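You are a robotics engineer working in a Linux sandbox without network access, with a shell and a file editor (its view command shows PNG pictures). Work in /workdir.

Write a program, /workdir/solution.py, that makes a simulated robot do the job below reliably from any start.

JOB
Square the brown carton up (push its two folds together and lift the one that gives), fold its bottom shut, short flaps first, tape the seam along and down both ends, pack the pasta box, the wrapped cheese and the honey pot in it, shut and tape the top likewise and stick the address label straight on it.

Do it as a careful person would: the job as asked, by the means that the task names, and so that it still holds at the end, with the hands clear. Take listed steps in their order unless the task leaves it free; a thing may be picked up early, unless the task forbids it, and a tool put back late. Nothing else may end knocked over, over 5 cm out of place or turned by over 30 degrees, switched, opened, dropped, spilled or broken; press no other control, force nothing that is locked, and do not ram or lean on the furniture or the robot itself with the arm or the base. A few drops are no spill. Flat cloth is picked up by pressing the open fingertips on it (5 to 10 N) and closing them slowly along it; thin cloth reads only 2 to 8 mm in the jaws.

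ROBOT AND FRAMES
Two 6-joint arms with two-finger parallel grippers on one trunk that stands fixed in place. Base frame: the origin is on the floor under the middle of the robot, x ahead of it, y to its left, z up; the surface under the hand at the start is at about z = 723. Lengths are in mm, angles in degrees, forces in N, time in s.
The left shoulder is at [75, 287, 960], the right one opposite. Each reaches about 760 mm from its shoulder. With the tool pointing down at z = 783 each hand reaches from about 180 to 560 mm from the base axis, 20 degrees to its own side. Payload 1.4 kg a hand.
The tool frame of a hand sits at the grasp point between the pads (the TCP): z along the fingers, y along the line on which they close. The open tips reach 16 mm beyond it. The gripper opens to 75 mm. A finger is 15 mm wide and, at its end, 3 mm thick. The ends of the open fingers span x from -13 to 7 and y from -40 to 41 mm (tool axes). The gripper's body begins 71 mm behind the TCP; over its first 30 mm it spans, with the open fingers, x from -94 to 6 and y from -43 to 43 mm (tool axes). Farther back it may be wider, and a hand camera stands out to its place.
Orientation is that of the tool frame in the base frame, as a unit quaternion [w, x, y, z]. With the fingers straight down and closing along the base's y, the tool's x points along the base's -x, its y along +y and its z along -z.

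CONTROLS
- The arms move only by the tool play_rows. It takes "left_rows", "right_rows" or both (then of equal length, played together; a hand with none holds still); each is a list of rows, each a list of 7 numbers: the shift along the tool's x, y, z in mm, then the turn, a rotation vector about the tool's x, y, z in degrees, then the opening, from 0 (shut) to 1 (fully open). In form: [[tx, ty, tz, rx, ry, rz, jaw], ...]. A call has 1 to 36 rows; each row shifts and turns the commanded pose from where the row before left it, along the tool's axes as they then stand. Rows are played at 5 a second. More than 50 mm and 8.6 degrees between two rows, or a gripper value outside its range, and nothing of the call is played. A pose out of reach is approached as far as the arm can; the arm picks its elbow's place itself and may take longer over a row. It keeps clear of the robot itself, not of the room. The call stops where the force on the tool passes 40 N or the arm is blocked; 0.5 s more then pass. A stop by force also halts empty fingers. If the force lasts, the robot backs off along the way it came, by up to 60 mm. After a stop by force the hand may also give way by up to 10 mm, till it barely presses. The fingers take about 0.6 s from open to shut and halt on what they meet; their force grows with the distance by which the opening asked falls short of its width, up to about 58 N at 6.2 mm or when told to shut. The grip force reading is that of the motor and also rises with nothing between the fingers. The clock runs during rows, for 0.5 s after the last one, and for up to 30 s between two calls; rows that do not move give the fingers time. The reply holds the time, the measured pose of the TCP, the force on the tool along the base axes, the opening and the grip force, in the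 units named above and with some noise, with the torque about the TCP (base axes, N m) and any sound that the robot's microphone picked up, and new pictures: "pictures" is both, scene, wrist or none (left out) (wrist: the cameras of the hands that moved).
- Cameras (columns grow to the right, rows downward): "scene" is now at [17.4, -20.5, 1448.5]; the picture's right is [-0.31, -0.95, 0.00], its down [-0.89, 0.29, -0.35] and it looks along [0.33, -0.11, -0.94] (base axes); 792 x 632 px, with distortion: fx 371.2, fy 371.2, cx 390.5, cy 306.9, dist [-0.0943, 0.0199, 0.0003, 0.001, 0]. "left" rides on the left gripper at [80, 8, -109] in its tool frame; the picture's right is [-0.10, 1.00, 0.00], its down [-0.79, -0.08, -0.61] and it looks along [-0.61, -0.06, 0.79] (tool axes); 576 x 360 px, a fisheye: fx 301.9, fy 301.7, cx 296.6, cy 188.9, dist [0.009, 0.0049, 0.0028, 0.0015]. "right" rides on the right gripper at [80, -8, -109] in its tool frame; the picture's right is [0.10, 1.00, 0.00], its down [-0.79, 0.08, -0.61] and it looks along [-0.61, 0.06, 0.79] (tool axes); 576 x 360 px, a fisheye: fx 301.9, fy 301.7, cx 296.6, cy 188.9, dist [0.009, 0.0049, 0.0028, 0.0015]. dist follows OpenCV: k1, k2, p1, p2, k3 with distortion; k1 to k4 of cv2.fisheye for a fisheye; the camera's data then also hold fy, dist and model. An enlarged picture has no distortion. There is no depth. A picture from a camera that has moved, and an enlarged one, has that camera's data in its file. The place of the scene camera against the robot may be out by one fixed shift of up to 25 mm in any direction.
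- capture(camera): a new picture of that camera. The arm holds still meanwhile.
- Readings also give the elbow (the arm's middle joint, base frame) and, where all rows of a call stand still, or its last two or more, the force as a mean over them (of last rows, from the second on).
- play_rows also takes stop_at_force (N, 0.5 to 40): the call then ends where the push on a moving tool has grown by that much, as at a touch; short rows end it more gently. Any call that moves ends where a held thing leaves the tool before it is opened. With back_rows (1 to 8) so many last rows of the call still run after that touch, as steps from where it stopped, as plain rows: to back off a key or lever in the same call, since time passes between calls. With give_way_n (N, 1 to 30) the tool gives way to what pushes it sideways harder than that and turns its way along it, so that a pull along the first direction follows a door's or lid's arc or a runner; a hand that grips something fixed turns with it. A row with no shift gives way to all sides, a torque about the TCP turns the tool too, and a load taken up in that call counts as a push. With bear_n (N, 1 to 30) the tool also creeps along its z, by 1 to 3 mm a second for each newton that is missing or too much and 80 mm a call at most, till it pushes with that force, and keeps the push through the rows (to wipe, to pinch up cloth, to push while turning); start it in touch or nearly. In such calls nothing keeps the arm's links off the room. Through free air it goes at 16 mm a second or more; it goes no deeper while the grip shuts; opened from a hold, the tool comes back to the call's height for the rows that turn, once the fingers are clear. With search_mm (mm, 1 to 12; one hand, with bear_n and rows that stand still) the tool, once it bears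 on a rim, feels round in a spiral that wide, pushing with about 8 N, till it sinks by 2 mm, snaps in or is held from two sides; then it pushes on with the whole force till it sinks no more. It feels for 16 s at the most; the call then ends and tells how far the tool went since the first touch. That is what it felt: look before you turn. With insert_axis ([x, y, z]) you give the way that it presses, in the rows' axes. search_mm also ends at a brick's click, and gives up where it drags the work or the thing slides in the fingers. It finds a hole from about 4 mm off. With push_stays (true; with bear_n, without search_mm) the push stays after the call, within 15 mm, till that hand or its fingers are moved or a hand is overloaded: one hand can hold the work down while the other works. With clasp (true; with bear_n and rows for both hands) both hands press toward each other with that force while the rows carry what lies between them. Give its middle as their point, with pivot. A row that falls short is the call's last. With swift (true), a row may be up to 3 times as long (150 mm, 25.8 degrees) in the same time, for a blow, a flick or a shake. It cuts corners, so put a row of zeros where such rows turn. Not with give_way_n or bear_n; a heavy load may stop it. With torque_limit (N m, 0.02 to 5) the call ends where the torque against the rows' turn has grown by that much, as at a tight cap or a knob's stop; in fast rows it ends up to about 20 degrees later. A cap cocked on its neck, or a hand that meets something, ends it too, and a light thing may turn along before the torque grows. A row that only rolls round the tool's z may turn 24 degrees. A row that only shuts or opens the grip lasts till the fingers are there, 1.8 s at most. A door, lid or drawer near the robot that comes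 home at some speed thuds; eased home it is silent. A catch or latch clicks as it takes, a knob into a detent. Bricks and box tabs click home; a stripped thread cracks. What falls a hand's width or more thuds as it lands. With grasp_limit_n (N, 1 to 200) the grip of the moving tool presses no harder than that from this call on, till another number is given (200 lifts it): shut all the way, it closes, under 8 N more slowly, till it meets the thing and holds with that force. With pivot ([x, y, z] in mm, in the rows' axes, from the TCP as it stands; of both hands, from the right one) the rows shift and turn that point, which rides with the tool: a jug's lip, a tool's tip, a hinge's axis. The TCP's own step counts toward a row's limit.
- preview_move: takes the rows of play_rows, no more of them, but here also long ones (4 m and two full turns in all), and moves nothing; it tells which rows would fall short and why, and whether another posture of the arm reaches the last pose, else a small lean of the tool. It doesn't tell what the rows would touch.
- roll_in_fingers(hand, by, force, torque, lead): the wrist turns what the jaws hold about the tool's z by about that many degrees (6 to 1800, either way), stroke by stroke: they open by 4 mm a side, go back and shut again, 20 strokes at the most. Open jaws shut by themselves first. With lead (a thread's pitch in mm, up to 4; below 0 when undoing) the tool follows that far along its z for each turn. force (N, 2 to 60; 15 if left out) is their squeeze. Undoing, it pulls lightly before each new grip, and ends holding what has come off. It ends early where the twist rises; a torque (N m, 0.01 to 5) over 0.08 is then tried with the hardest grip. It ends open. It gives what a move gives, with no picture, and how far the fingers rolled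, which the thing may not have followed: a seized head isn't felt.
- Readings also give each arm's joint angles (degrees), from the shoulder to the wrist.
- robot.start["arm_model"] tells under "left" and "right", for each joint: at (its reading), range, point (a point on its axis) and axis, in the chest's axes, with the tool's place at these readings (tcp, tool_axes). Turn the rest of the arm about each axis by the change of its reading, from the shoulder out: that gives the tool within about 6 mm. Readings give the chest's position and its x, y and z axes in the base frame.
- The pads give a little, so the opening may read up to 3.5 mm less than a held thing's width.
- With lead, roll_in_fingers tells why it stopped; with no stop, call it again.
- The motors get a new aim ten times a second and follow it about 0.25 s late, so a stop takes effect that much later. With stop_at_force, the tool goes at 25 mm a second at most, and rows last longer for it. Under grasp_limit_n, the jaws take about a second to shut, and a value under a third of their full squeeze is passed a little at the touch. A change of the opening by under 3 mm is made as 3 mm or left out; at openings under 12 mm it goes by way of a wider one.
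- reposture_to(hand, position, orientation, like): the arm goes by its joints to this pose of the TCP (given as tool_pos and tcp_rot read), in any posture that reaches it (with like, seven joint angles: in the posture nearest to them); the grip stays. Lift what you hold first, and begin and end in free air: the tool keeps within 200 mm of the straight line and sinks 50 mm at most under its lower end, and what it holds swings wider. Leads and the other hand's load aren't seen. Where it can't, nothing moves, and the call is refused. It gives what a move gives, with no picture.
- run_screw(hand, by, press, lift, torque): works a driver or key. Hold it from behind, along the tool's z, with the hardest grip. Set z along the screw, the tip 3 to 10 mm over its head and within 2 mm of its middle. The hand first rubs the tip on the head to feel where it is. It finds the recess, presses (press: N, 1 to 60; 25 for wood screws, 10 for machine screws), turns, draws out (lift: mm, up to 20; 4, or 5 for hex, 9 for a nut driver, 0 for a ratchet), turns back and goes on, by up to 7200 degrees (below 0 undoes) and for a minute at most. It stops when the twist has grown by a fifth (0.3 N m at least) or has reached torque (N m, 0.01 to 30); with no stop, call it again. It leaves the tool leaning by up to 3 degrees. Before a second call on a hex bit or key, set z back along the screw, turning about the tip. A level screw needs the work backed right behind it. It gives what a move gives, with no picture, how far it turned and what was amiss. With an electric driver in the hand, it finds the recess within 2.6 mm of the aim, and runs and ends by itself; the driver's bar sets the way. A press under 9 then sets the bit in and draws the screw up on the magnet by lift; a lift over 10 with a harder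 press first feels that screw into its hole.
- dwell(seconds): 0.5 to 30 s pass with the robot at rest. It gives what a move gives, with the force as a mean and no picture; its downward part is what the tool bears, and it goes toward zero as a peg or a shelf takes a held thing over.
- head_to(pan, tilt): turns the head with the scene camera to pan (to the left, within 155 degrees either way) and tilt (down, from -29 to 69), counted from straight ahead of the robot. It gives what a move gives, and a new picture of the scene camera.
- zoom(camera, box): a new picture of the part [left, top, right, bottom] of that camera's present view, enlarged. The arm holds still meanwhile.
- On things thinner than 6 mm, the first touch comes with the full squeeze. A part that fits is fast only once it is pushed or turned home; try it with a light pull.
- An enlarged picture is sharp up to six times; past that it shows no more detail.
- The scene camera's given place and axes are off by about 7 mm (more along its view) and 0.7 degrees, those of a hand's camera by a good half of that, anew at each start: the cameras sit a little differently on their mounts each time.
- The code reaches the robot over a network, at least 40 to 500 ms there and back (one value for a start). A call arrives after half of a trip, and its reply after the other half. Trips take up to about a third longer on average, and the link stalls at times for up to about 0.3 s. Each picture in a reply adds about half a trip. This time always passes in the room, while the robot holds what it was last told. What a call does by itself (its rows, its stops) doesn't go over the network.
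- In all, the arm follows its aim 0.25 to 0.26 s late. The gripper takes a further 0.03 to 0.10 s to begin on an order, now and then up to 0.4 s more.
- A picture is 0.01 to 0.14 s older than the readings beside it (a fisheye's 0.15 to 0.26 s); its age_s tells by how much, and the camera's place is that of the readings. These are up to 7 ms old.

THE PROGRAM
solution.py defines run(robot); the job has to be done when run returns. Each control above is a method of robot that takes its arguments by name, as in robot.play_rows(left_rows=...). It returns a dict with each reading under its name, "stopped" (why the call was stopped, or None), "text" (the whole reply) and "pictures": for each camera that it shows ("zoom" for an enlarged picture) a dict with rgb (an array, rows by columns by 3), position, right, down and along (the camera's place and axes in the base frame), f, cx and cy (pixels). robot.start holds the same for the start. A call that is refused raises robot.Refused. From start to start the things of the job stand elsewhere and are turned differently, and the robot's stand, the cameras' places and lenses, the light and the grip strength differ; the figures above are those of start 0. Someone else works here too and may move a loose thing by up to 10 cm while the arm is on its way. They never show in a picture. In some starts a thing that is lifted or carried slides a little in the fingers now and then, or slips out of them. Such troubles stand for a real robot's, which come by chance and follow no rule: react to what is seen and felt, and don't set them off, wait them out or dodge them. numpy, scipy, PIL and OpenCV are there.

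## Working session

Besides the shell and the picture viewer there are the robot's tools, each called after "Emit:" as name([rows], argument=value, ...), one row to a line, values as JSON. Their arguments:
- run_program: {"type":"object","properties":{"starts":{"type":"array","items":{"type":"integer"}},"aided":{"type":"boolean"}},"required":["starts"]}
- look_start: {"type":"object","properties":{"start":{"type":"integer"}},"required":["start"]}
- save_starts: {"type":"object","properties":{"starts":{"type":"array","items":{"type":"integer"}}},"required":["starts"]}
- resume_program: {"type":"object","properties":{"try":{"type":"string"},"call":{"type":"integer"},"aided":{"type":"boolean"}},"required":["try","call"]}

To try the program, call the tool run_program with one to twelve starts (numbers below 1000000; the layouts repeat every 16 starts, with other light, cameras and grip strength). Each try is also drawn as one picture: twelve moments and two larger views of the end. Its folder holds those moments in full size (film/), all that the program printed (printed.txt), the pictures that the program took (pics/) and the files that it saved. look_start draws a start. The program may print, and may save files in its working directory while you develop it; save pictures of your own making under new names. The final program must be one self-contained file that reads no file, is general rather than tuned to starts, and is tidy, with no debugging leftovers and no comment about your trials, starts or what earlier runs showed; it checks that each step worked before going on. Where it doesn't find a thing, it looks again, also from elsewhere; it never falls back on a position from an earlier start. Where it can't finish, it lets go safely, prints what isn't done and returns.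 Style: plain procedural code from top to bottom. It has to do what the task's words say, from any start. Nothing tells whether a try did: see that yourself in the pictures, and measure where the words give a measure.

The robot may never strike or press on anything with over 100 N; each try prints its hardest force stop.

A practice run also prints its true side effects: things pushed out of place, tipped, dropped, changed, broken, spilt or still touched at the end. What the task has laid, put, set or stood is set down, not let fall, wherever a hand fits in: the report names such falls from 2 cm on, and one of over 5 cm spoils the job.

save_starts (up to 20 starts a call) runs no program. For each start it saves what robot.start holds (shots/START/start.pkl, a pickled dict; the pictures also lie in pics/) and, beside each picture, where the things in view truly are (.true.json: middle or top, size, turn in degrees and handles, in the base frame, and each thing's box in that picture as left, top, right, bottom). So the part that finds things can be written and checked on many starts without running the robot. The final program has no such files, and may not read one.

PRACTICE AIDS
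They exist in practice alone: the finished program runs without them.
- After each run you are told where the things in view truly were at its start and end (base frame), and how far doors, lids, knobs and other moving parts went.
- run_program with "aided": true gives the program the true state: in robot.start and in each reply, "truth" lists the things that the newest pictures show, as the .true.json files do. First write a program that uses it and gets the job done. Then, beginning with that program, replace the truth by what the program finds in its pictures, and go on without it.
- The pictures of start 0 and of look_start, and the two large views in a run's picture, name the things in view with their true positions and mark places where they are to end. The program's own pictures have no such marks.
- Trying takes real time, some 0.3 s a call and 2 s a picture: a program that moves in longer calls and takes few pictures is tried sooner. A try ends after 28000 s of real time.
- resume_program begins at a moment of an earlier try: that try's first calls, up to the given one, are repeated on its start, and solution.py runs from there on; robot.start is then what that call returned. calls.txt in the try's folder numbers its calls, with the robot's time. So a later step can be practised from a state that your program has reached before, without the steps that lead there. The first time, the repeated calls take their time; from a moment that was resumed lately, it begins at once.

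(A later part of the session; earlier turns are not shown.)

View /workdir/pics/m.png

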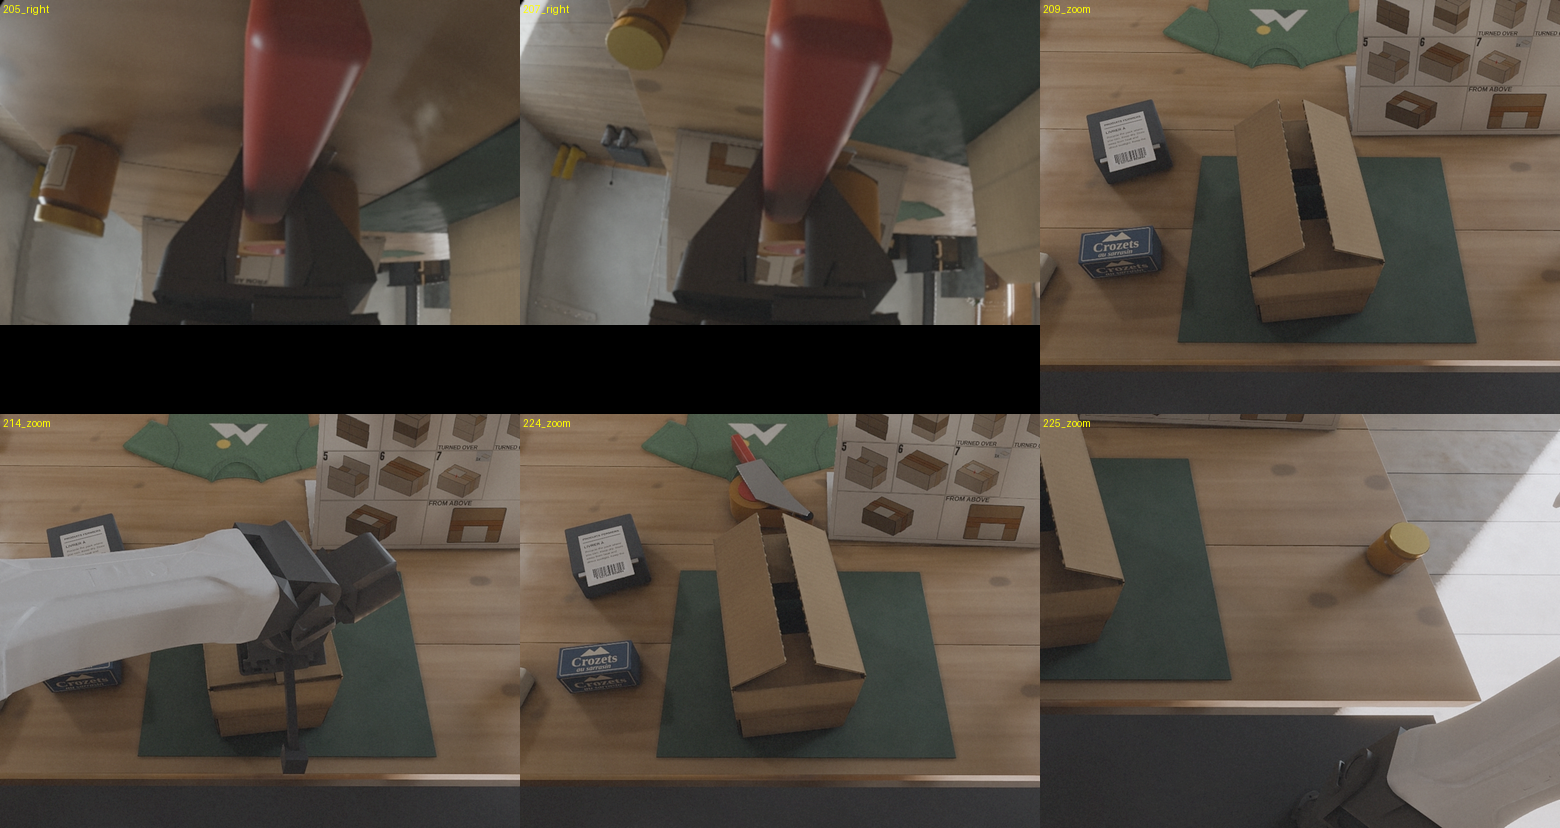

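```bash
cd /workdir; python3 - <<'E'
import glob,cv2,numpy as np
fs=['runs/102_start12/s581_fail.jpg','runs/102_start12/s629_fail.jpg','runs/104_start38/s277_fail.jpg','runs/104_start38/s339_fail.jpg']
ims=[cv2.resize(cv2.imread(f),(600,480)) for f in fs]
cv2.imwrite('pics/m.png',np.vstack([np.hstack(ims[:2]),np.hstack(ims[2:])]))
E
grep -v '#D' src/a_geometry.py; df -h /workdir | tail -1
```

```text
"""Squares up, shuts, tapes, packs and labels a carton with two arms.

Lengths are in mm, angles in degrees and forces in N. All places are in the frame in which the
scene camera and both arms are brought to agree at the start; it lies close to the base frame.
"""
import contextlib
import itertools
import re

import cv2
import numpy as np
from scipy.optimize import least_squares
from scipy.spatial.transform import Rotation

X, Y, Z = np.eye(3)
SIDE = {"left": 1, "right": -1}
OTHER = {"left": "right", "right": "left"}
TABLE_Z, MAT_Z = 720.0, 723.0


class Trouble(Exception):
    """A step did not go as it should."""


class Slip(Trouble):
    """A held thing has left the fingers."""


# ---------------------------------------------------------------- geometry

def vec(*values):
    return np.array(values, float)


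def norm(v):
    return np.linalg.norm(v, axis=-1)


def unit(v):
    return v / norm(v)


def sin(angle):
    return np.sin(np.radians(angle))


def cos(angle):
    return np.cos(np.radians(angle))


def heading(v):
    return np.degrees(np.arctan2(v[1], v[0]))


def wrapped(angle, period=360):
    return (angle + period / 2) % period - period / 2


def turn(vector):
    """The rotation matrix of a rotation vector."""
    return cv2.Rodrigues(np.radians(vector))[0]


def turn_of(matrix):
    """The rotation vector of a rotation matrix."""
    return np.degrees(Rotation.from_matrix(matrix).as_rotvec())


def frame(z, y):
    """Axes with the given z, and with y as near as it can be to the given one."""
    z = unit(z)
    y = unit(y - z * (z @ y))
    return np.column_stack([np.cross(y, z), y, z])


def pointing(hand, pitch=0, roll=0, spin=0, yaw=0):
    """Tool axes: from straight down, pitched ahead, rolled to the middle and spun about the fingers."""
    s = SIDE[hand]
    return turn(Z * yaw) @ turn(-X * s * roll) @ turn(-Y * pitch) @ frame(-Z, Y) @ turn(-Z * s * spin)


def block(low, high):
    """An upright solid between two corners. A solid is its middle, its axes and its half sizes."""
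    low, high = vec(*low), vec(*high)
    return (low + high) / 2, np.eye(3), (high - low) / 2


def gap_to_solids(balls, solids):
    middle, axes, half = (np.array(part) for part in zip(*solids))
    beyond = np.abs((balls[None, :, :3] - middle[:, None]) @ axes) - half[:, None]
    return (norm(np.maximum(beyond, 0)) + np.minimum(beyond.max(2), 0) - balls[:, 3]).min()


def gap_to_balls(a, b):
    return (norm(a[:, None, :3] - b[None, :, :3]) - a[:, None, 3] - b[None, :, 3]).min()


def carried(balls, place, axes):
    """Balls (x, y, z, radius) that are given in a frame of their own, set at its place."""
    return np.column_stack([place + balls[:, :3] @ axes.T, balls[:, 3]])


# ---------------------------------------------------------------- the arms

LOWEST = vec(-148, -88, 2, -88, 2, -118)
HIGHEST = vec(173, 118, 175, 88, 178, 118)
STIFFNESS = vec(300, 200, 210, 12.5, 12.9, 9.7)  # N m per radian
ROOT = {hand: vec(60, 300 * s, 960) for hand, s in SIDE.items()}
SHOULDER, UPPER_ARM, FOREARM, WRIST, BEND = 20.0, 264.0, 252.2, 74.0, 13.76
WRIST_TO_TCP = vec(44, 0, 166.6)
TCP, TIP = vec(0, 0, 0), vec(-1, 0, 16)
JAW_SPAN = 75.0
HEAD = block((-120, -110, 0), (110, 110, 1550))
OWN_BODY = [block((-200, -445, 0), (160, 445, 862))] + [block((0, y - 62, 0), (122, y + 62, 1010)) for y in (-300, 300)]


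def chain(hand, q):
    """For joint angles q: the TCP, the tool's axes, a point on each joint's axis, and these axes."""
    s = SIDE[hand]
    out = vec(cos(q[0]), -s * sin(q[0]), 0)
    across = vec(-out[1], out[0], 0)
    pitch = q[1] + q[2] + q[3]
    upper, fore, last, fifth = (sin(a) * out + cos(a) * Z for a in (q[1], q[1] + q[2] - BEND, pitch, pitch - 90))
    shoulder = ROOT[hand] + SHOULDER * out
    elbow = shoulder + UPPER_ARM * upper
    knuckle = elbow + FOREARM * fore
    wrist = knuckle + WRIST * last
    z = sin(q[4]) * last - s * cos(q[4]) * across
    side = sin(q[4]) * across + s * cos(q[4]) * last
    axes = np.column_stack([-fifth * cos(q[5]) - s * side * sin(q[5]), side * cos(q[5]) - s * fifth * sin(q[5]), z])
    points = np.array([ROOT[hand], shoulder, elbow, knuckle, wrist, wrist])
    return wrist + axes @ WRIST_TO_TCP, axes, points, np.array([-s * Z, across, across, across, s * fifth, -s * z])


def joints_for(hand, place, axes):
    """The joint angles, elbow up, for a pose of the TCP."""
    s = SIDE[hand]
    wrist = place - axes @ WRIST_TO_TCP - ROOT[hand]
    bearing = heading(wrist)
    out = vec(cos(bearing), sin(bearing), 0)
    z = axes[:, 2]
    pitch = wrapped(heading((z[2], z @ out)) - 135) + 135
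    fifth = sin(pitch) * Z - cos(pitch) * out
    ahead, up = norm(wrist[:2]) - SHOULDER - WRIST * sin(pitch), wrist[2] - WRIST * cos(pitch)
    stretch = (ahead ** 2 + up ** 2 - UPPER_ARM ** 2 - FOREARM ** 2) / (2 * UPPER_ARM * FOREARM)
    elbow = np.degrees(np.arccos(np.clip(stretch, -1, 1)))
    shoulder = heading((up, ahead)) - heading((UPPER_ARM + FOREARM * cos(elbow), FOREARM * sin(elbow)))
    swing = np.degrees(np.arcsin(np.clip(z[1] * out[0] - z[0] * out[1], -1, 1)))
    spin = heading((-fifth @ axes[:, 0], fifth @ axes[:, 1]))
    return vec(-s * bearing, shoulder, elbow + BEND, pitch - shoulder - elbow - BEND, 90 + s * swing, -s * spin)


def levers(hand, q, at):
    """How far the tool's point `at` goes for a radian of each joint."""
    place, axes, points, joint_axes = chain(hand, q)
    return np.cross(joint_axes, place + axes @ at - points)


def spare(hand, q):
    """About how many degrees are left to the joints' limits, to full stretch and to the robot's own body."""
    place, axes, points, _ = chain(hand, q)
    balls = np.vstack([carried(hand_balls(hand, 40), place, axes), np.column_stack([points[3:5], (45, 36)])])
    ahead = (points[4] - points[0]) @ unit(points[1] - points[0])
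    return min((q - LOWEST).min(), (HIGHEST - q).min(), q[2] - BEND - 12, q[1] + 45, ahead / 4 - 10, gap_to_solids(balls, OWN_BODY) / 2 - 2)


def hand_balls(hand, jaw):
    """Balls that fill the hand, in its own frame; the first three are its camera."""
    s = SIDE[hand]
    balls = [(85, 8 * s, -122, 22), (45, 4 * s, -128, 8), (10, 2 * s, -130, 8), (-44, 0, -135, 31), (-78, 0, -110, 18)]
    balls += [(x, y, -86, 20) for x in (-76, -44, -12) for y in (-25, 25)]
    balls += [(x, y, -77, 8) for x in (-88, -58, -28, 0) for y in (-37, 37)]
    finger = ((-1, 1, 10, 6), (-4, 3, -4, 8), (-4, 6, -22, 10), (-22, 6, -28, 10), (-6, 10, -44, 13),
              (-36, 10, -46, 13), (-6, 13, -62, 14), (-42, 13, -64, 14), (-80, 13, -66, 14))
    return np.array(balls + [(x, k * (jaw / 2 + y), z, r) for x, y, z, r in finger for k in (-1, 1)], float)


def arm_balls(hand, q):
    """Balls that fill the arm's links."""
    _, _, points, axes = chain(hand, q)
    _, shoulder, elbow, knuckle, wrist, _ = points
    fifth = SIDE[hand] * axes[4]
    bulge = elbow + 60 * turn(axes[1] * (q[1] + q[2] - 90)) @ Z
    balls = [(*p, 42) for p in np.linspace(shoulder, elbow, 6)[1:]] + [(*p, 36) for p in np.linspace(bulge, knuckle, 7)]
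    return np.array(balls + [(*knuckle, 45), (*(knuckle + wrist) / 2 + 35 * fifth, 38), (*wrist + 50 * fifth, 38), (*wrist, 36)])


/dev/vda        252G  9.0G   73G  11% /
```

View /workdir/pics/m.png

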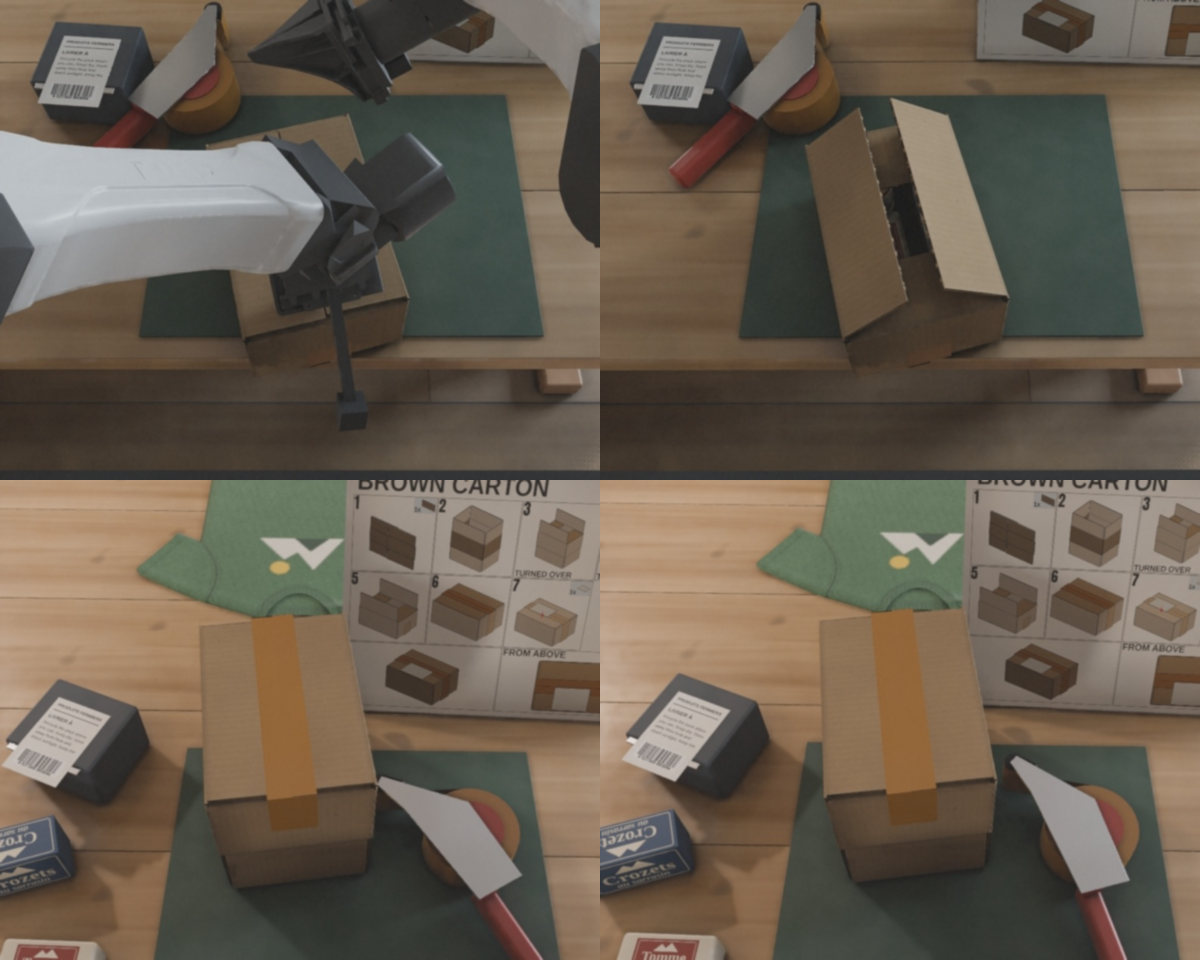

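```bash
cd /workdir; for f in runs/1[1-4]*/printed.txt; do if grep -q 'Not done' $f; then echo "== $f"; cut -c1-130 $f | uniq -c | tail -7; fi; done; ls -d runs/*_start90 runs/*_start173; echo; cat runs/1{33,34,39,40,41}_*/printed.txt | cut -c1-100 | sed -E 's/row [0-9]+/row N/' | sort | uniq -c | sort -rn
```

```text
== runs/111_start80/printed.txt
      1 Trouble while packing it: the left hand has lost its hold.
      1 Trouble while packing it: the right hand has lost its hold.
      3 Trouble while packing it: the honey pot is not to be seen.
      1 Not done: packing it, folding its top shut, taping its top, sticking the label on.
== runs/111_start90/printed.txt
      5 Trouble while taping its top: the tape gun has slid too far in the fingers.
      1 Not done: taping its top, sticking the label on.
== runs/111_start95/printed.txt
      5 Trouble while turning it over: the carton's flap is out of reach.
      1 Not done: turning it over, packing it, folding its top shut, taping its top, sticking the label on.
== runs/123_start173/printed.txt
      1 Trouble while taping its top: stopped in row 11 (left hand): the force on the tool passed its limit at 42 N (the readings are from
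      1 Trouble while taping its top: stopped in row 4 (left hand): the force on the tool passed its limit at 44 N (the readings are from 
      1 Trouble while taping its top: the left arm finds no way.
      1 Trouble while taping its top: the right hand has lost its hold.
      1 Trouble while taping its top: the left arm finds no way.
      1 Not done: taping its top, sticking the label on.
== runs/123_start176/printed.txt
      5 Trouble while folding its top shut: the near flap does not stay down.
      1 Not done: folding its top shut, taping its top, sticking the label on.
== runs/123_start192/printed.txt
      1 Trouble while taping its bottom: stopped in row 14 (left hand): the force on the tool passed its limit at 44 N (the readings are f
      1 Trouble while taping its bottom: stopped in row 3 (left hand): the force on the tool passed its limit at 42 N (the readings are fr
      1 Trouble while taping its bottom: stopped in row 5 (left hand): the force on the tool passed its limit at 42 N (the readings are fr
      1 Trouble while taping its bottom: stopped in row 4 (left hand): the force on the tool passed its limit at 42 N (the readings are fr
      1 Trouble while taping its bottom: the right arm finds no way.
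      1 Not done: taping its bottom, turning it over, packing it, folding its top shut, taping its top, sticking the label on.
== runs/134_start205/printed.txt
      5 Trouble while packing it: the fingers find no room at the pasta box.
      1 Not done: packing it, folding its top shut, taping its top, sticking the label on.
== runs/140_start207/printed.txt
      1 Trouble while packing it: the right hand has lost its hold.
      1 Not done: standing the honey pot upright in it.
== runs/141_start228/printed.txt
      1 Trouble while taping its bottom: the right hand has lost its hold.
      4 Trouble while taping its bottom: the tape gun is not to be seen.
      1 Not done: taping its bottom, turning it over, packing it, folding its top shut, taping its top, sticking the label on.
runs/111_start90
runs/123_start173
runs/124_start173
runs/128_start173
runs/129_start173
runs/130_start173
runs/132_start173

     57 The carton is packed, taped and labelled.
      5 Trouble while packing it: the fingers find no room at the pasta box.
      4 Trouble while taping its bottom: the tape gun is not to be seen.
      2 Trouble while taping its top: the right hand has lost its hold.
      2 Trouble while packing it: the left hand has lost its hold.
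      1 Trouble while taping its top: stopped in row N (left hand): the force on the tool passed its limit 
      1 Trouble while taping its bottom: the right hand has lost its hold.
      1 Trouble while standing it up: the carton's flap is not caught.
      1 Trouble while squaring the carton up: the flat carton is not to be seen.
      1 Trouble while squaring the carton up: stopped in row N (right hand): the force on the tool passed it
      1 Trouble while squaring the carton up: stopped in row N (left hand): the force on the tool passed its
      1 Trouble while packing it: the right hand has lost its hold.
      1 The tape was laid down the near end twice, but cannot be seen there.
      1 Not done: taping its bottom, turning it over, packing it, folding its top shut, taping its top, stic
      1 Not done: standing the honey pot upright in it.
      1 Not done: packing it, folding its top shut, taping its top, sticking the label on.
```

```bash
cd /workdir; grep -v '#D' src/g_square.py; grep -v '#D' src/n_label.py
```

```text
# ---------------------------------------------------------------- squaring the carton up

ANCHOR, HOOK = vec(7, 3, 16), vec(7, -JAW_SPAN / 2, 16)
# A stance is a hand's pitch, roll and spin; an offset is a place along the folds.
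STANCES = {"left": [vec(pitch, roll, spin) for spin in (0, -25, 25) for roll in (25, 15) for pitch in (10, 0, 20, 30)],
           "right": [vec(pitch, 15, 0) for pitch in (10, 0, 20, 30)]}
OFFSETS = (-10, -25, 10, -40, 25, 40)
CARRYING = {"yaw": -10, "left": vec(15, 22, 0), "right": vec(15, 15, 0)}


def hold_at(base, yaw, **more):
    """How the lying carton is held: the middle of the wall that it lies on, its heading, the hands' stances,
    and how far the right finger is above its usual height and down the wall from the fold."""
    return {**CARRYING, "base": base, "yaw": yaw, "up": 0, "deep": 0, **more}


def lying_tube(hold, angle):
    """The carton on its side, opened by an angle."""
    axes = turn(Z * hold["yaw"]) @ ON_SIDE
    return carton_at(hold["base"] - axes[:, 0] * WIDTH / 2 * cos(angle), axes, shear=angle - 90)


def base_of(tube):
    return vec(*wall(tube, RIGHT)[0][:2], MAT_Z)


def anchor_way(hold, squeeze=0, out=0, up=0):
    """The shut left fingers at the carton's left fold, planted on the mat unless they are up."""
    left = turn(Z * hold["yaw"]) @ Y
    push = -squeeze * left if up else -0.72 * squeeze * left - (5 + 0.3 * squeeze) * Z
    return way(hold["base"] + left * (126 + out) + Z * up, pointing("left", *hold["left"], hold["yaw"]), 0, ANCHOR, push)


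def hook_way(hold, angle, squeeze=0, out=0, up=0):
    """The open right fingers astride the right fold, squeezing it toward the left one."""
    left = turn(Z * hold["yaw"]) @ Y
    tip = hold["base"] - 122 * left + 3.4 * Z + (160 - hold["deep"]) * (Z * sin(angle) - left * cos(angle))
    return way(tip - left * out + Z * (up + hold["up"]), pointing("right", *hold["right"], hold["yaw"]), JAW_SPAN, HOOK,
               squeeze * unit(hold["base"] + 122 * left - tip))


def flat_hold(flat, offset, **stances):
    return hold_at(flat["place"] + flat["axes"] @ vec(offset, 80, 0), flat["yaw"], **stances)


def raised(hold, angle):
    """The right hand pitches ahead as it goes up."""
    return {**hold, "right": hold["right"] + X * angle / 10}


def fold_stance(hand, flat, offset):
    """The best stance for a hand at its fold of the flat carton, and how well that suits it."""
    def ways(hold):
        if hand == "left":
            return [anchor_way(hold, 20, out=4), anchor_way(hold, up=45)]
        return [hook_way(hold, 2, 20, out=8, up=-4), hook_way(hold, 27), hook_way(raised(hold, 80), 80)]
    return choose(STANCES[hand], lambda stance: ease(hand, ways(flat_hold(flat, offset, **{hand: stance})), surroundings()))


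def shove_flat(flat, hand):
    """Pushes the flat carton by a flap's edge, away from what stands too close on a hand's side."""
    offset, _ = choose((-70, 70, -90, 90, -115, 115), lambda offset: fold_stance(hand, flat, offset)[1])
    hold = flat_hold(flat, offset, **{hand: fold_stance(hand, flat, offset)[0]})
    start = anchor_way(hold, out=3, up=3) if hand == "left" else hook_way(hold, 2, out=5, up=-5)
    inward = -SIDE[hand] * Y
    travel(hand, shifted(start, 60 * Z))
    move({hand: [shifted(start, 8 * Z)]}, mm=12)
    settle(hand)
    move({hand: [start, shifted(start, 50 * inward), shifted(start, 44 * inward + 10 * Z), shifted(start, 44 * inward + 90 * Z)]}, mm=9)
    park(hand)


def fold_hold(flat, first=0):
    """A hold at the folds that suits both hands, and the hand that has too little room there, if any."""
    offset, _ = choose(np.roll(OFFSETS, -first), lambda offset: min(fold_stance(hand, flat, offset)[1] for hand in SIDE), 6)
    plans = {hand: fold_stance(hand, flat, offset) for hand in SIDE}
    tight = min(SIDE, key=lambda hand: plans[hand][1])
    return flat_hold(flat, offset, left=plans["left"][0], right=plans["right"][0]), tight if plans[tight][1] < 3 else None


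def reach_folds(first):
    """Brings the fingers over the two folds of the flat carton."""
    for _ in range(6):
        flat = WORLD["flat"] = look_at_flat(WORLD["flat"])
        hold, tight = fold_hold(flat, first)
        if tight:
            park()
            shove_flat(flat, tight)
            continue
        travel("left", anchor_way(hold, out=3, up=45), rest=0)
        travel("right", hook_way(hold, 2, out=8, up=40))
        if norm(look_at_flat(flat)["place"] - flat["place"]) < 5:
            return hold
    raise Trouble("the fingers find no room at the carton's folds")


def squeeze_folds(hold, angle, newtons, mm=8):
    """Pushes the folds together with the right one lifted to an angle; gives the span between the fingers."""
    move({"left": [anchor_way(hold, newtons)], "right": [hook_way(hold, angle, newtons)]}, mm=mm, rest=0.4)
    return norm(where("left", ANCHOR) - where("right", HOOK))


def crack_open(hold):
    """Pushes the folds together and lifts the right one; tells whether the carton "opens", "holds" or the finger "slips"."""
    move({"left": [anchor_way(hold, out=3, up=7)]}, mm=10, rest=0.6)
    settle("left")
    move({"left": [anchor_way(hold, out=2)] * 2, "right": [hook_way(hold, 2, out=8, up=up) for up in (10, 0)]}, mm=12, rest=0.6)
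    settle("right", within=0.8)
    span, outcome = squeeze_folds(hold, 2, 7, 5), "slips"
    if span > 389 and span - squeeze_folds(hold, 2, 29) < 22:
        squeeze_folds(hold, 10, 29, 5)
        closer = span - squeeze_folds(hold, 27, 12)
        if 6 < closer < 28:
            return "opens"
        outcome = "holds" if -5 < closer <= 6 else "slips"
        squeeze_folds(hold, 8, 5)
    move({"left": [anchor_way(hold, out=3, up=up) for up in (3, 45)], "right": [hook_way(hold, 2, out=8, up=up) for up in (15, 50)]}, mm=12)
    return outcome


def raise_fold(hold, angle):
    """Lifts the right fold on from an angle till the carton is nearly square; gives the hold."""
    steps = [(now, np.interp(now, (27, 80), (12, 9))) for now in np.linspace(angle, 80, 7)]
    WORLD["carton"] = lying_tube(hold, 60)
    move({"left": [anchor_way(hold, newtons) for _, newtons in steps],
          "right": [hook_way(raised(hold, now), now, newtons) for now, newtons in steps]}, mm=10, rest=0.4)
    return raised(hold, 80)


def open_flat():
    """Opens the flat carton between the hands; gives their hold.

    It opens best when pushed at its upper layer, so the right finger goes as high as it can without slipping over.
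    """
    WORLD["carton"], up = None, -1.0
    for attempt in range(12):
        hold = {**reach_folds(attempt // 3), "up": up}
        outcome = crack_open(hold)
        if outcome == "opens":
            return raise_fold(hold, 32)
        up = wrapped(up + (1.1 if outcome == "holds" else -1.5) + 2, 9) - 2
    raise Trouble("the carton does not open")


def tube_station():
    """Where the carton has room to be leant over and stood up."""
    def room(hold):
        creases = list(itertools.product(range(4), (-1, 1)))
        points = np.vstack([carton_edges(lying_tube(hold, angle), creases)[0] for angle in (80, 136)])
        return gap_to_solids(np.column_stack([points, np.zeros(len(points))]), surroundings())
    return choose([hold_at(vec(x, y, MAT_Z), CARRYING["yaw"]) for y in range(0, -101, -10) for x in (465, 450)], room, 12)[0]


def carry_tube(hold):
    """Slides the carton, squeezed between the hands, to its station, sideways first; gives the hold as the fingers find it there."""
    station = {**tube_station(), "up": hold["up"], "deep": hold["deep"]}
    steps = [{key: hold[key] + (station[key] - hold[key]) * t for key in hold} for t in np.linspace(0, 1, 5)]
    for step, t in zip(steps, (0, 0.4, 0.8, 1, 1)):
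        step["base"][1] = hold["base"][1] + (station["base"][1] - hold["base"][1]) * t
    move({"left": [anchor_way(step, 9, up=10) for step in steps],
          "right": [hook_way(step, 80, 9) for step in steps]}, mm=9, deg=3, rest=0.6)
    anchor, hook = where("left", ANCHOR), where("right", HOOK)
    yaw = heading(anchor - hook) - 90
    return {**station, "yaw": yaw, "base": vec(*anchor[:2], MAT_Z) - turn(Z * yaw) @ Y * 124}


def lean_tube(hold, angle):
    """Leans the carton's walls past upright for a while, so that they spring back to square."""
    left = turn(Z * hold["yaw"]) @ Y

    def pressed(now):
        return {**hook_way(hold, now), "push": 12 * (left * cos(now) - Z * sin(now)) + 5 * (left * sin(now) + Z * cos(now))}

    move({"left": [anchor_way(hold, out=12, up=14)], "right": [pressed(82)]}, mm=8)
    move({"left": [aim("left", -110 * aim("left")["axes"][:, 2])]})
    WORLD["carton"] = lying_tube(hold, 85)
    park("left")
    move({"right": [pressed(now) for now in np.linspace(82, angle, 7)]}, mm=10)
    wait(14)
    move({"right": [hook_way(hold, now, up=5) for now in np.linspace(angle, 85, 7)]}, mm=12)
    move({"right": [aim("right", 60 * Z)]})
    return look_at_carton(lying_tube(hold, 90), shear=8, flaps=3, or_else=[lying_tube(hold, now) for now in (50, 62, 74)])


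def take_tube(tube):
    """Takes the open carton between the hands again."""
    hold, angle = hold_at(base_of(tube), yaw_of(tube), deep=15), 90 + tube["shear"]
    travel("left", anchor_way(hold, out=14, up=45), rest=0)
    travel("right", hook_way(hold, angle, out=14, up=50))
    move({"left": [anchor_way(hold, out=14, up=10), anchor_way(hold, 9, up=10)],
          "right": [hook_way(hold, angle, out=14, up=3), hook_way(hold, min(angle, 80), 9)]}, mm=9)
    return hold


def reopen(angle):
    """Opens the carton again when it has sunk back to an angle; gives the hold."""
    hold = {**fold_hold(WORLD["flat"])[0], "up": -9}
    travel("left", anchor_way(hold, out=12, up=45), rest=0)
    travel("right", hook_way(hold, angle, out=14, up=60))
    move({"left": [anchor_way(hold, out=12, up=5), anchor_way(hold, out=6)],
          "right": [hook_way(hold, angle, out=14, up=up) for up in (10, 0)]}, mm=9)
    if squeeze_folds(hold, angle, 12) < norm(anchor_way(hold)["place"] - hook_way(hold, angle)["place"]) - 24:
        raise Trouble("a finger has slipped over its fold")
    return raise_fold({**hold, "up": -5}, angle + 4)


def take_and_open():
    """Takes the carton between the hands and opens it, however flat it lies; gives the hold."""
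    tube = WORLD["carton"]
    if tube and tube["shear"] > -25:
        return take_tube(tube)
    if tube:
        axes = turn(Z * yaw_of(tube))
        WORLD["flat"] = {"place": base_of(tube) - 80 * axes[:, 1], "axes": axes, "yaw": yaw_of(tube)}
    return reopen(90 + tube["shear"]) if tube and tube["shear"] > -83 else open_flat()


def square_up():
    angle = 132
    for _ in range(4):
        shear = lean_tube(carry_tube(take_and_open()), angle)["shear"]
        if shear > -4:
            return
        angle = min(angle - 1.2 * shear, 152)
    if shear < -8:
        raise Trouble("the carton does not stay square")


# ---------------------------------------------------------------- the label

LABEL_ASIDE, LABEL_GRIP = 38, -41


def label_way(place, axes, pitch, swing, jaw=0):
    """The left fingertips at a place, nearly level and one above the other, for a label that has these axes."""
    return way(place, axes @ pointing("left", pitch, 0, -90, swing), jaw)


def laying_ways(carton, pitch, swing):
    """The label's free end comes down first, and the rest is laid toward the robot."""
    return [label_way(on_top(carton, LABEL_GRIP + ahead, LABEL_ASIDE, up), carton["axes"], pitch, swing)
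            for ahead, up in ((24, 95), (21, 58), (10, 36), (3, 19), (0, 6))]


def take_label():
    """Pinches the end of the label that juts from the feeder and peels it off; gives the hand's pitch and swing."""
    def pinch(label, pitch, swing):
        return label_way(label["place"] + label["axes"] @ vec(LABEL_GRIP, 0, 74), label["axes"], pitch, swing, 44)

    def worth(choice):
        solids = surroundings(but="label") + carton_solids() + obstacles()[:1]
        return min(ease("left", [drawn_back(pinch(label, *choice), *back) for back in ((0, 0), (50, 0), (50, 70))], solids),
                   ease("left", laying_ways(WORLD["carton"], *choice)))

    for _ in range(4):
        label = find_thing("label")
        choice = choose([(pitch, swing) for swing in (0, -6, 6, -12, 12, -18, 18, -24, 24) for pitch in (68, 62)], worth, 8)[0]
        travel("left", drawn_back(pinch(label, *choice), 50), rest=1)
        now = locate_again(close_picture(label), label, 15)
        if now["count"] < 20 or now["share"] > 0.4 and norm(now["place"] - label["place"]) < 6:
            for back in (30, 10):
                move({"left": [drawn_back(pinch(label, *choice), back)]}, mm=8, rest=0.6)
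                settle("left", within=1.5)
            move({"left": [pinch(label, *choice)]}, mm=8, rest=1)
            move({"left": [aim("left", jaw=0)]}, grasp_limit_n=20, rest=1)
            move({"left": [aim("left", up * Z - back * label["axes"][:, 0]) for back, up in ((3, 15), (10, 35), (25, 60), (45, 95))]}, mm=6)
            balls = np.array([(x, 30, z, 24) for x in (-20, 20) for z in (50, 90)], float)
            ARM["left"]["load"] = {"name": "label", "weight": 0, "middle": TIP, "balls": balls, "stance": choice}
            return choice
    raise Trouble("the label is not caught")


def lay_label(choice):
    travel("left", laying_ways(WORLD["carton"], *choice)[0])
    path = laying_ways(track_carton(WORLD["carton"]), *choice)
    move({"left": path[:1]}, rest=0.6)
    settle("left", within=1.5)
    move({"left": path[1:]}, mm=5, rest=0.4)
    ARM["left"]["load"]["balls"] = np.zeros((0, 4))


def release_label():
    """Draws the left finger out from under the label's near end, and takes that hand away to its side."""
    move({"left": [aim("left", jaw=10)]}, rest=0.8)
    ARM["left"]["load"] = None
    WORLD["placed"].append("label")
    move({"left": [aim("left", -45 * WORLD["carton"]["axes"][:, 0])]}, mm=5)
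    move({"left": [drawn_back(aim("left", 60 * Y), 15, 40)]})
    park("left")


def smooth_label():
    """Presses the label's far end down while the left hand lets go, and strokes it flat."""
    carton, left_arm = WORLD["carton"], body_balls("left", read_joints("left"), 0)

    def finger(stance, along, aside=0, up=0):
        axes = pointing("right", *stance, yaw_of(carton))
        corner = TIP + vec(8, 3, 0) * np.tanh(-4 * axes[2])
        return way(on_top(carton, along, LABEL_ASIDE + aside, up), axes, 0, corner, -7 * Z * (up == 0))

    def worth(stance):
        strokes = [finger(stance, along, aside, up) for along in (-52, 52) for aside in (-25, 25) for up in (0, 40)]
        pressing = [body_balls("right", joints_at("right", finger(stance, along)), 0) for along in (46, 24)]
        return min(ease("right", strokes), ease("right", strokes, surroundings()) + 5, gap_to_balls(np.vstack(pressing), left_arm) / 5)

    stance = choose([(pitch, roll, spin) for spin in (-90, -80) for roll in (50, 43) for pitch in (20, 16, 24, 12)], worth, 6)[0]
    travel("right", finger(stance, 46, 0, 40))
    settle("right", within=2)
    move({"right": [finger(stance, 46, 0, 3), finger(stance, 46), finger(stance, 26)]}, mm=5, rest=0.4)
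    if ARM["left"]["load"]:
        release_label()
    move({"right": [finger(stance, -54), finger(stance, -54, 0, 20)]}, mm=6)
    for aside, start, end in ((25, 50, -54), (-25, 50, -54), (0, 10, 54)):
        move({"right": [finger(stance, start, aside, 20), finger(stance, start, aside, 3)]}, mm=14)
        move({"right": [finger(stance, start, aside), finger(stance, end, aside), finger(stance, end, aside, 20)]}, mm=7)
    move({"right": [aim("right", 50 * Z)]})


def label_askew():
    """By how many degrees the label on the carton is askew; nothing if none is seen there."""
    carton = look_at_carton(flaps=0)
    spot = on_top(carton, 0, LABEL_ASIDE)
    label = locate(scene_picture(spot, 170), "stuck label", spot, 44, yaw_of(carton) + np.arange(-20, 21, 4), 4, spot[2])
    return abs(label["yaw"] - yaw_of(carton)) if label["colour"] > 0.4 and label["share"] > 0.4 else None


def stick_label():
    for _ in range(3):
        if "label" not in WORLD["placed"] or label_askew() is None:
            lay_label(ARM["left"]["load"]["stance"] if ARM["left"]["load"] else take_label())
        smooth_label()
        askew = label_askew()
        if askew is not None:
            if askew > 5:
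                print(f"The label is on, but askew by {askew:.0f} degrees.")
            return
    raise Trouble("the label is not on the carton")
```

```bash
cd /workdir; sed -n '/^def hub_tilt/,/^def handle_way/p' runs/111_start90/solution.py; ls runs/111_start90 runs/111_start90/pics | tail -50 | tr '\n' ' '
```

```text
def hub_tilt(least, most):
    """The gun's tilt about the line of the jaws, from where the hand's camera sees the roll's hub between the fingers.

    The hub is a band that is redder than the roll on either side of it, and lighter than the roll's flank.
    """
    picture, (place, axes), (origin, own) = hand_picture("right"), pose_of("right"), WORLD["grasp"]["pose"]
    tilts = np.arange(least - 5, most + 7.5, 0.25)
    points = np.array([place + (origin + HUB @ own.T) @ (axes @ turn(Y * tilt)).T for tilt in tilts])
    red, light = (np.convolve(mean_seen(pixel_values(picture, (picture["light"] @ colour)[None], 0, points), 0), np.hanning(13) / 6, "same")
                  for colour in (vec(1, -2, 1), np.ones(3) / 3))
    band = (red - np.maximum(np.roll(red, 13), np.roll(red, -13)) + 0.3 * np.minimum(light - np.roll(light, -22), 0.6))[20:-30]
    return tilts[20 + band.argmax()] if band.max() > 0.1 else None


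def check_gun():
    """Allows for how the gun has slid in the fingers: it turns nose down at first, and then sinks toward their tips.

    Once the handle has partly left the pads, the jaws close a little more.
    """
    if read_gap("right") < 12:
        raise Slip("the tape gun has slipped out of the fingers")
    grasp = WORLD["grasp"]
    sunk = read_gap("right") < grasp["gap"] - 0.25
    tilt = hub_tilt(grasp["tilt"] - 4, grasp["tilt"] + (36 if sunk else 12))
    slide = 0 if tilt is None else tilt - grasp["tilt"]
    origin, own = (turn(Y * min(slide, 10)) @ part for part in grasp["pose"])
    hold_gun(origin - own[:, 2] * 89 * sin(max(slide - 10, 0)), own)
    if sunk or slide > 10:
        raise Trouble("the tape gun has slid too far in the fingers")


def handle_way(gun):
runs/111_start90: calls.txt film.png printed.txt solution.py state.pkl ls: cannot access 'runs/111_start90/pics': No such file or directory
```

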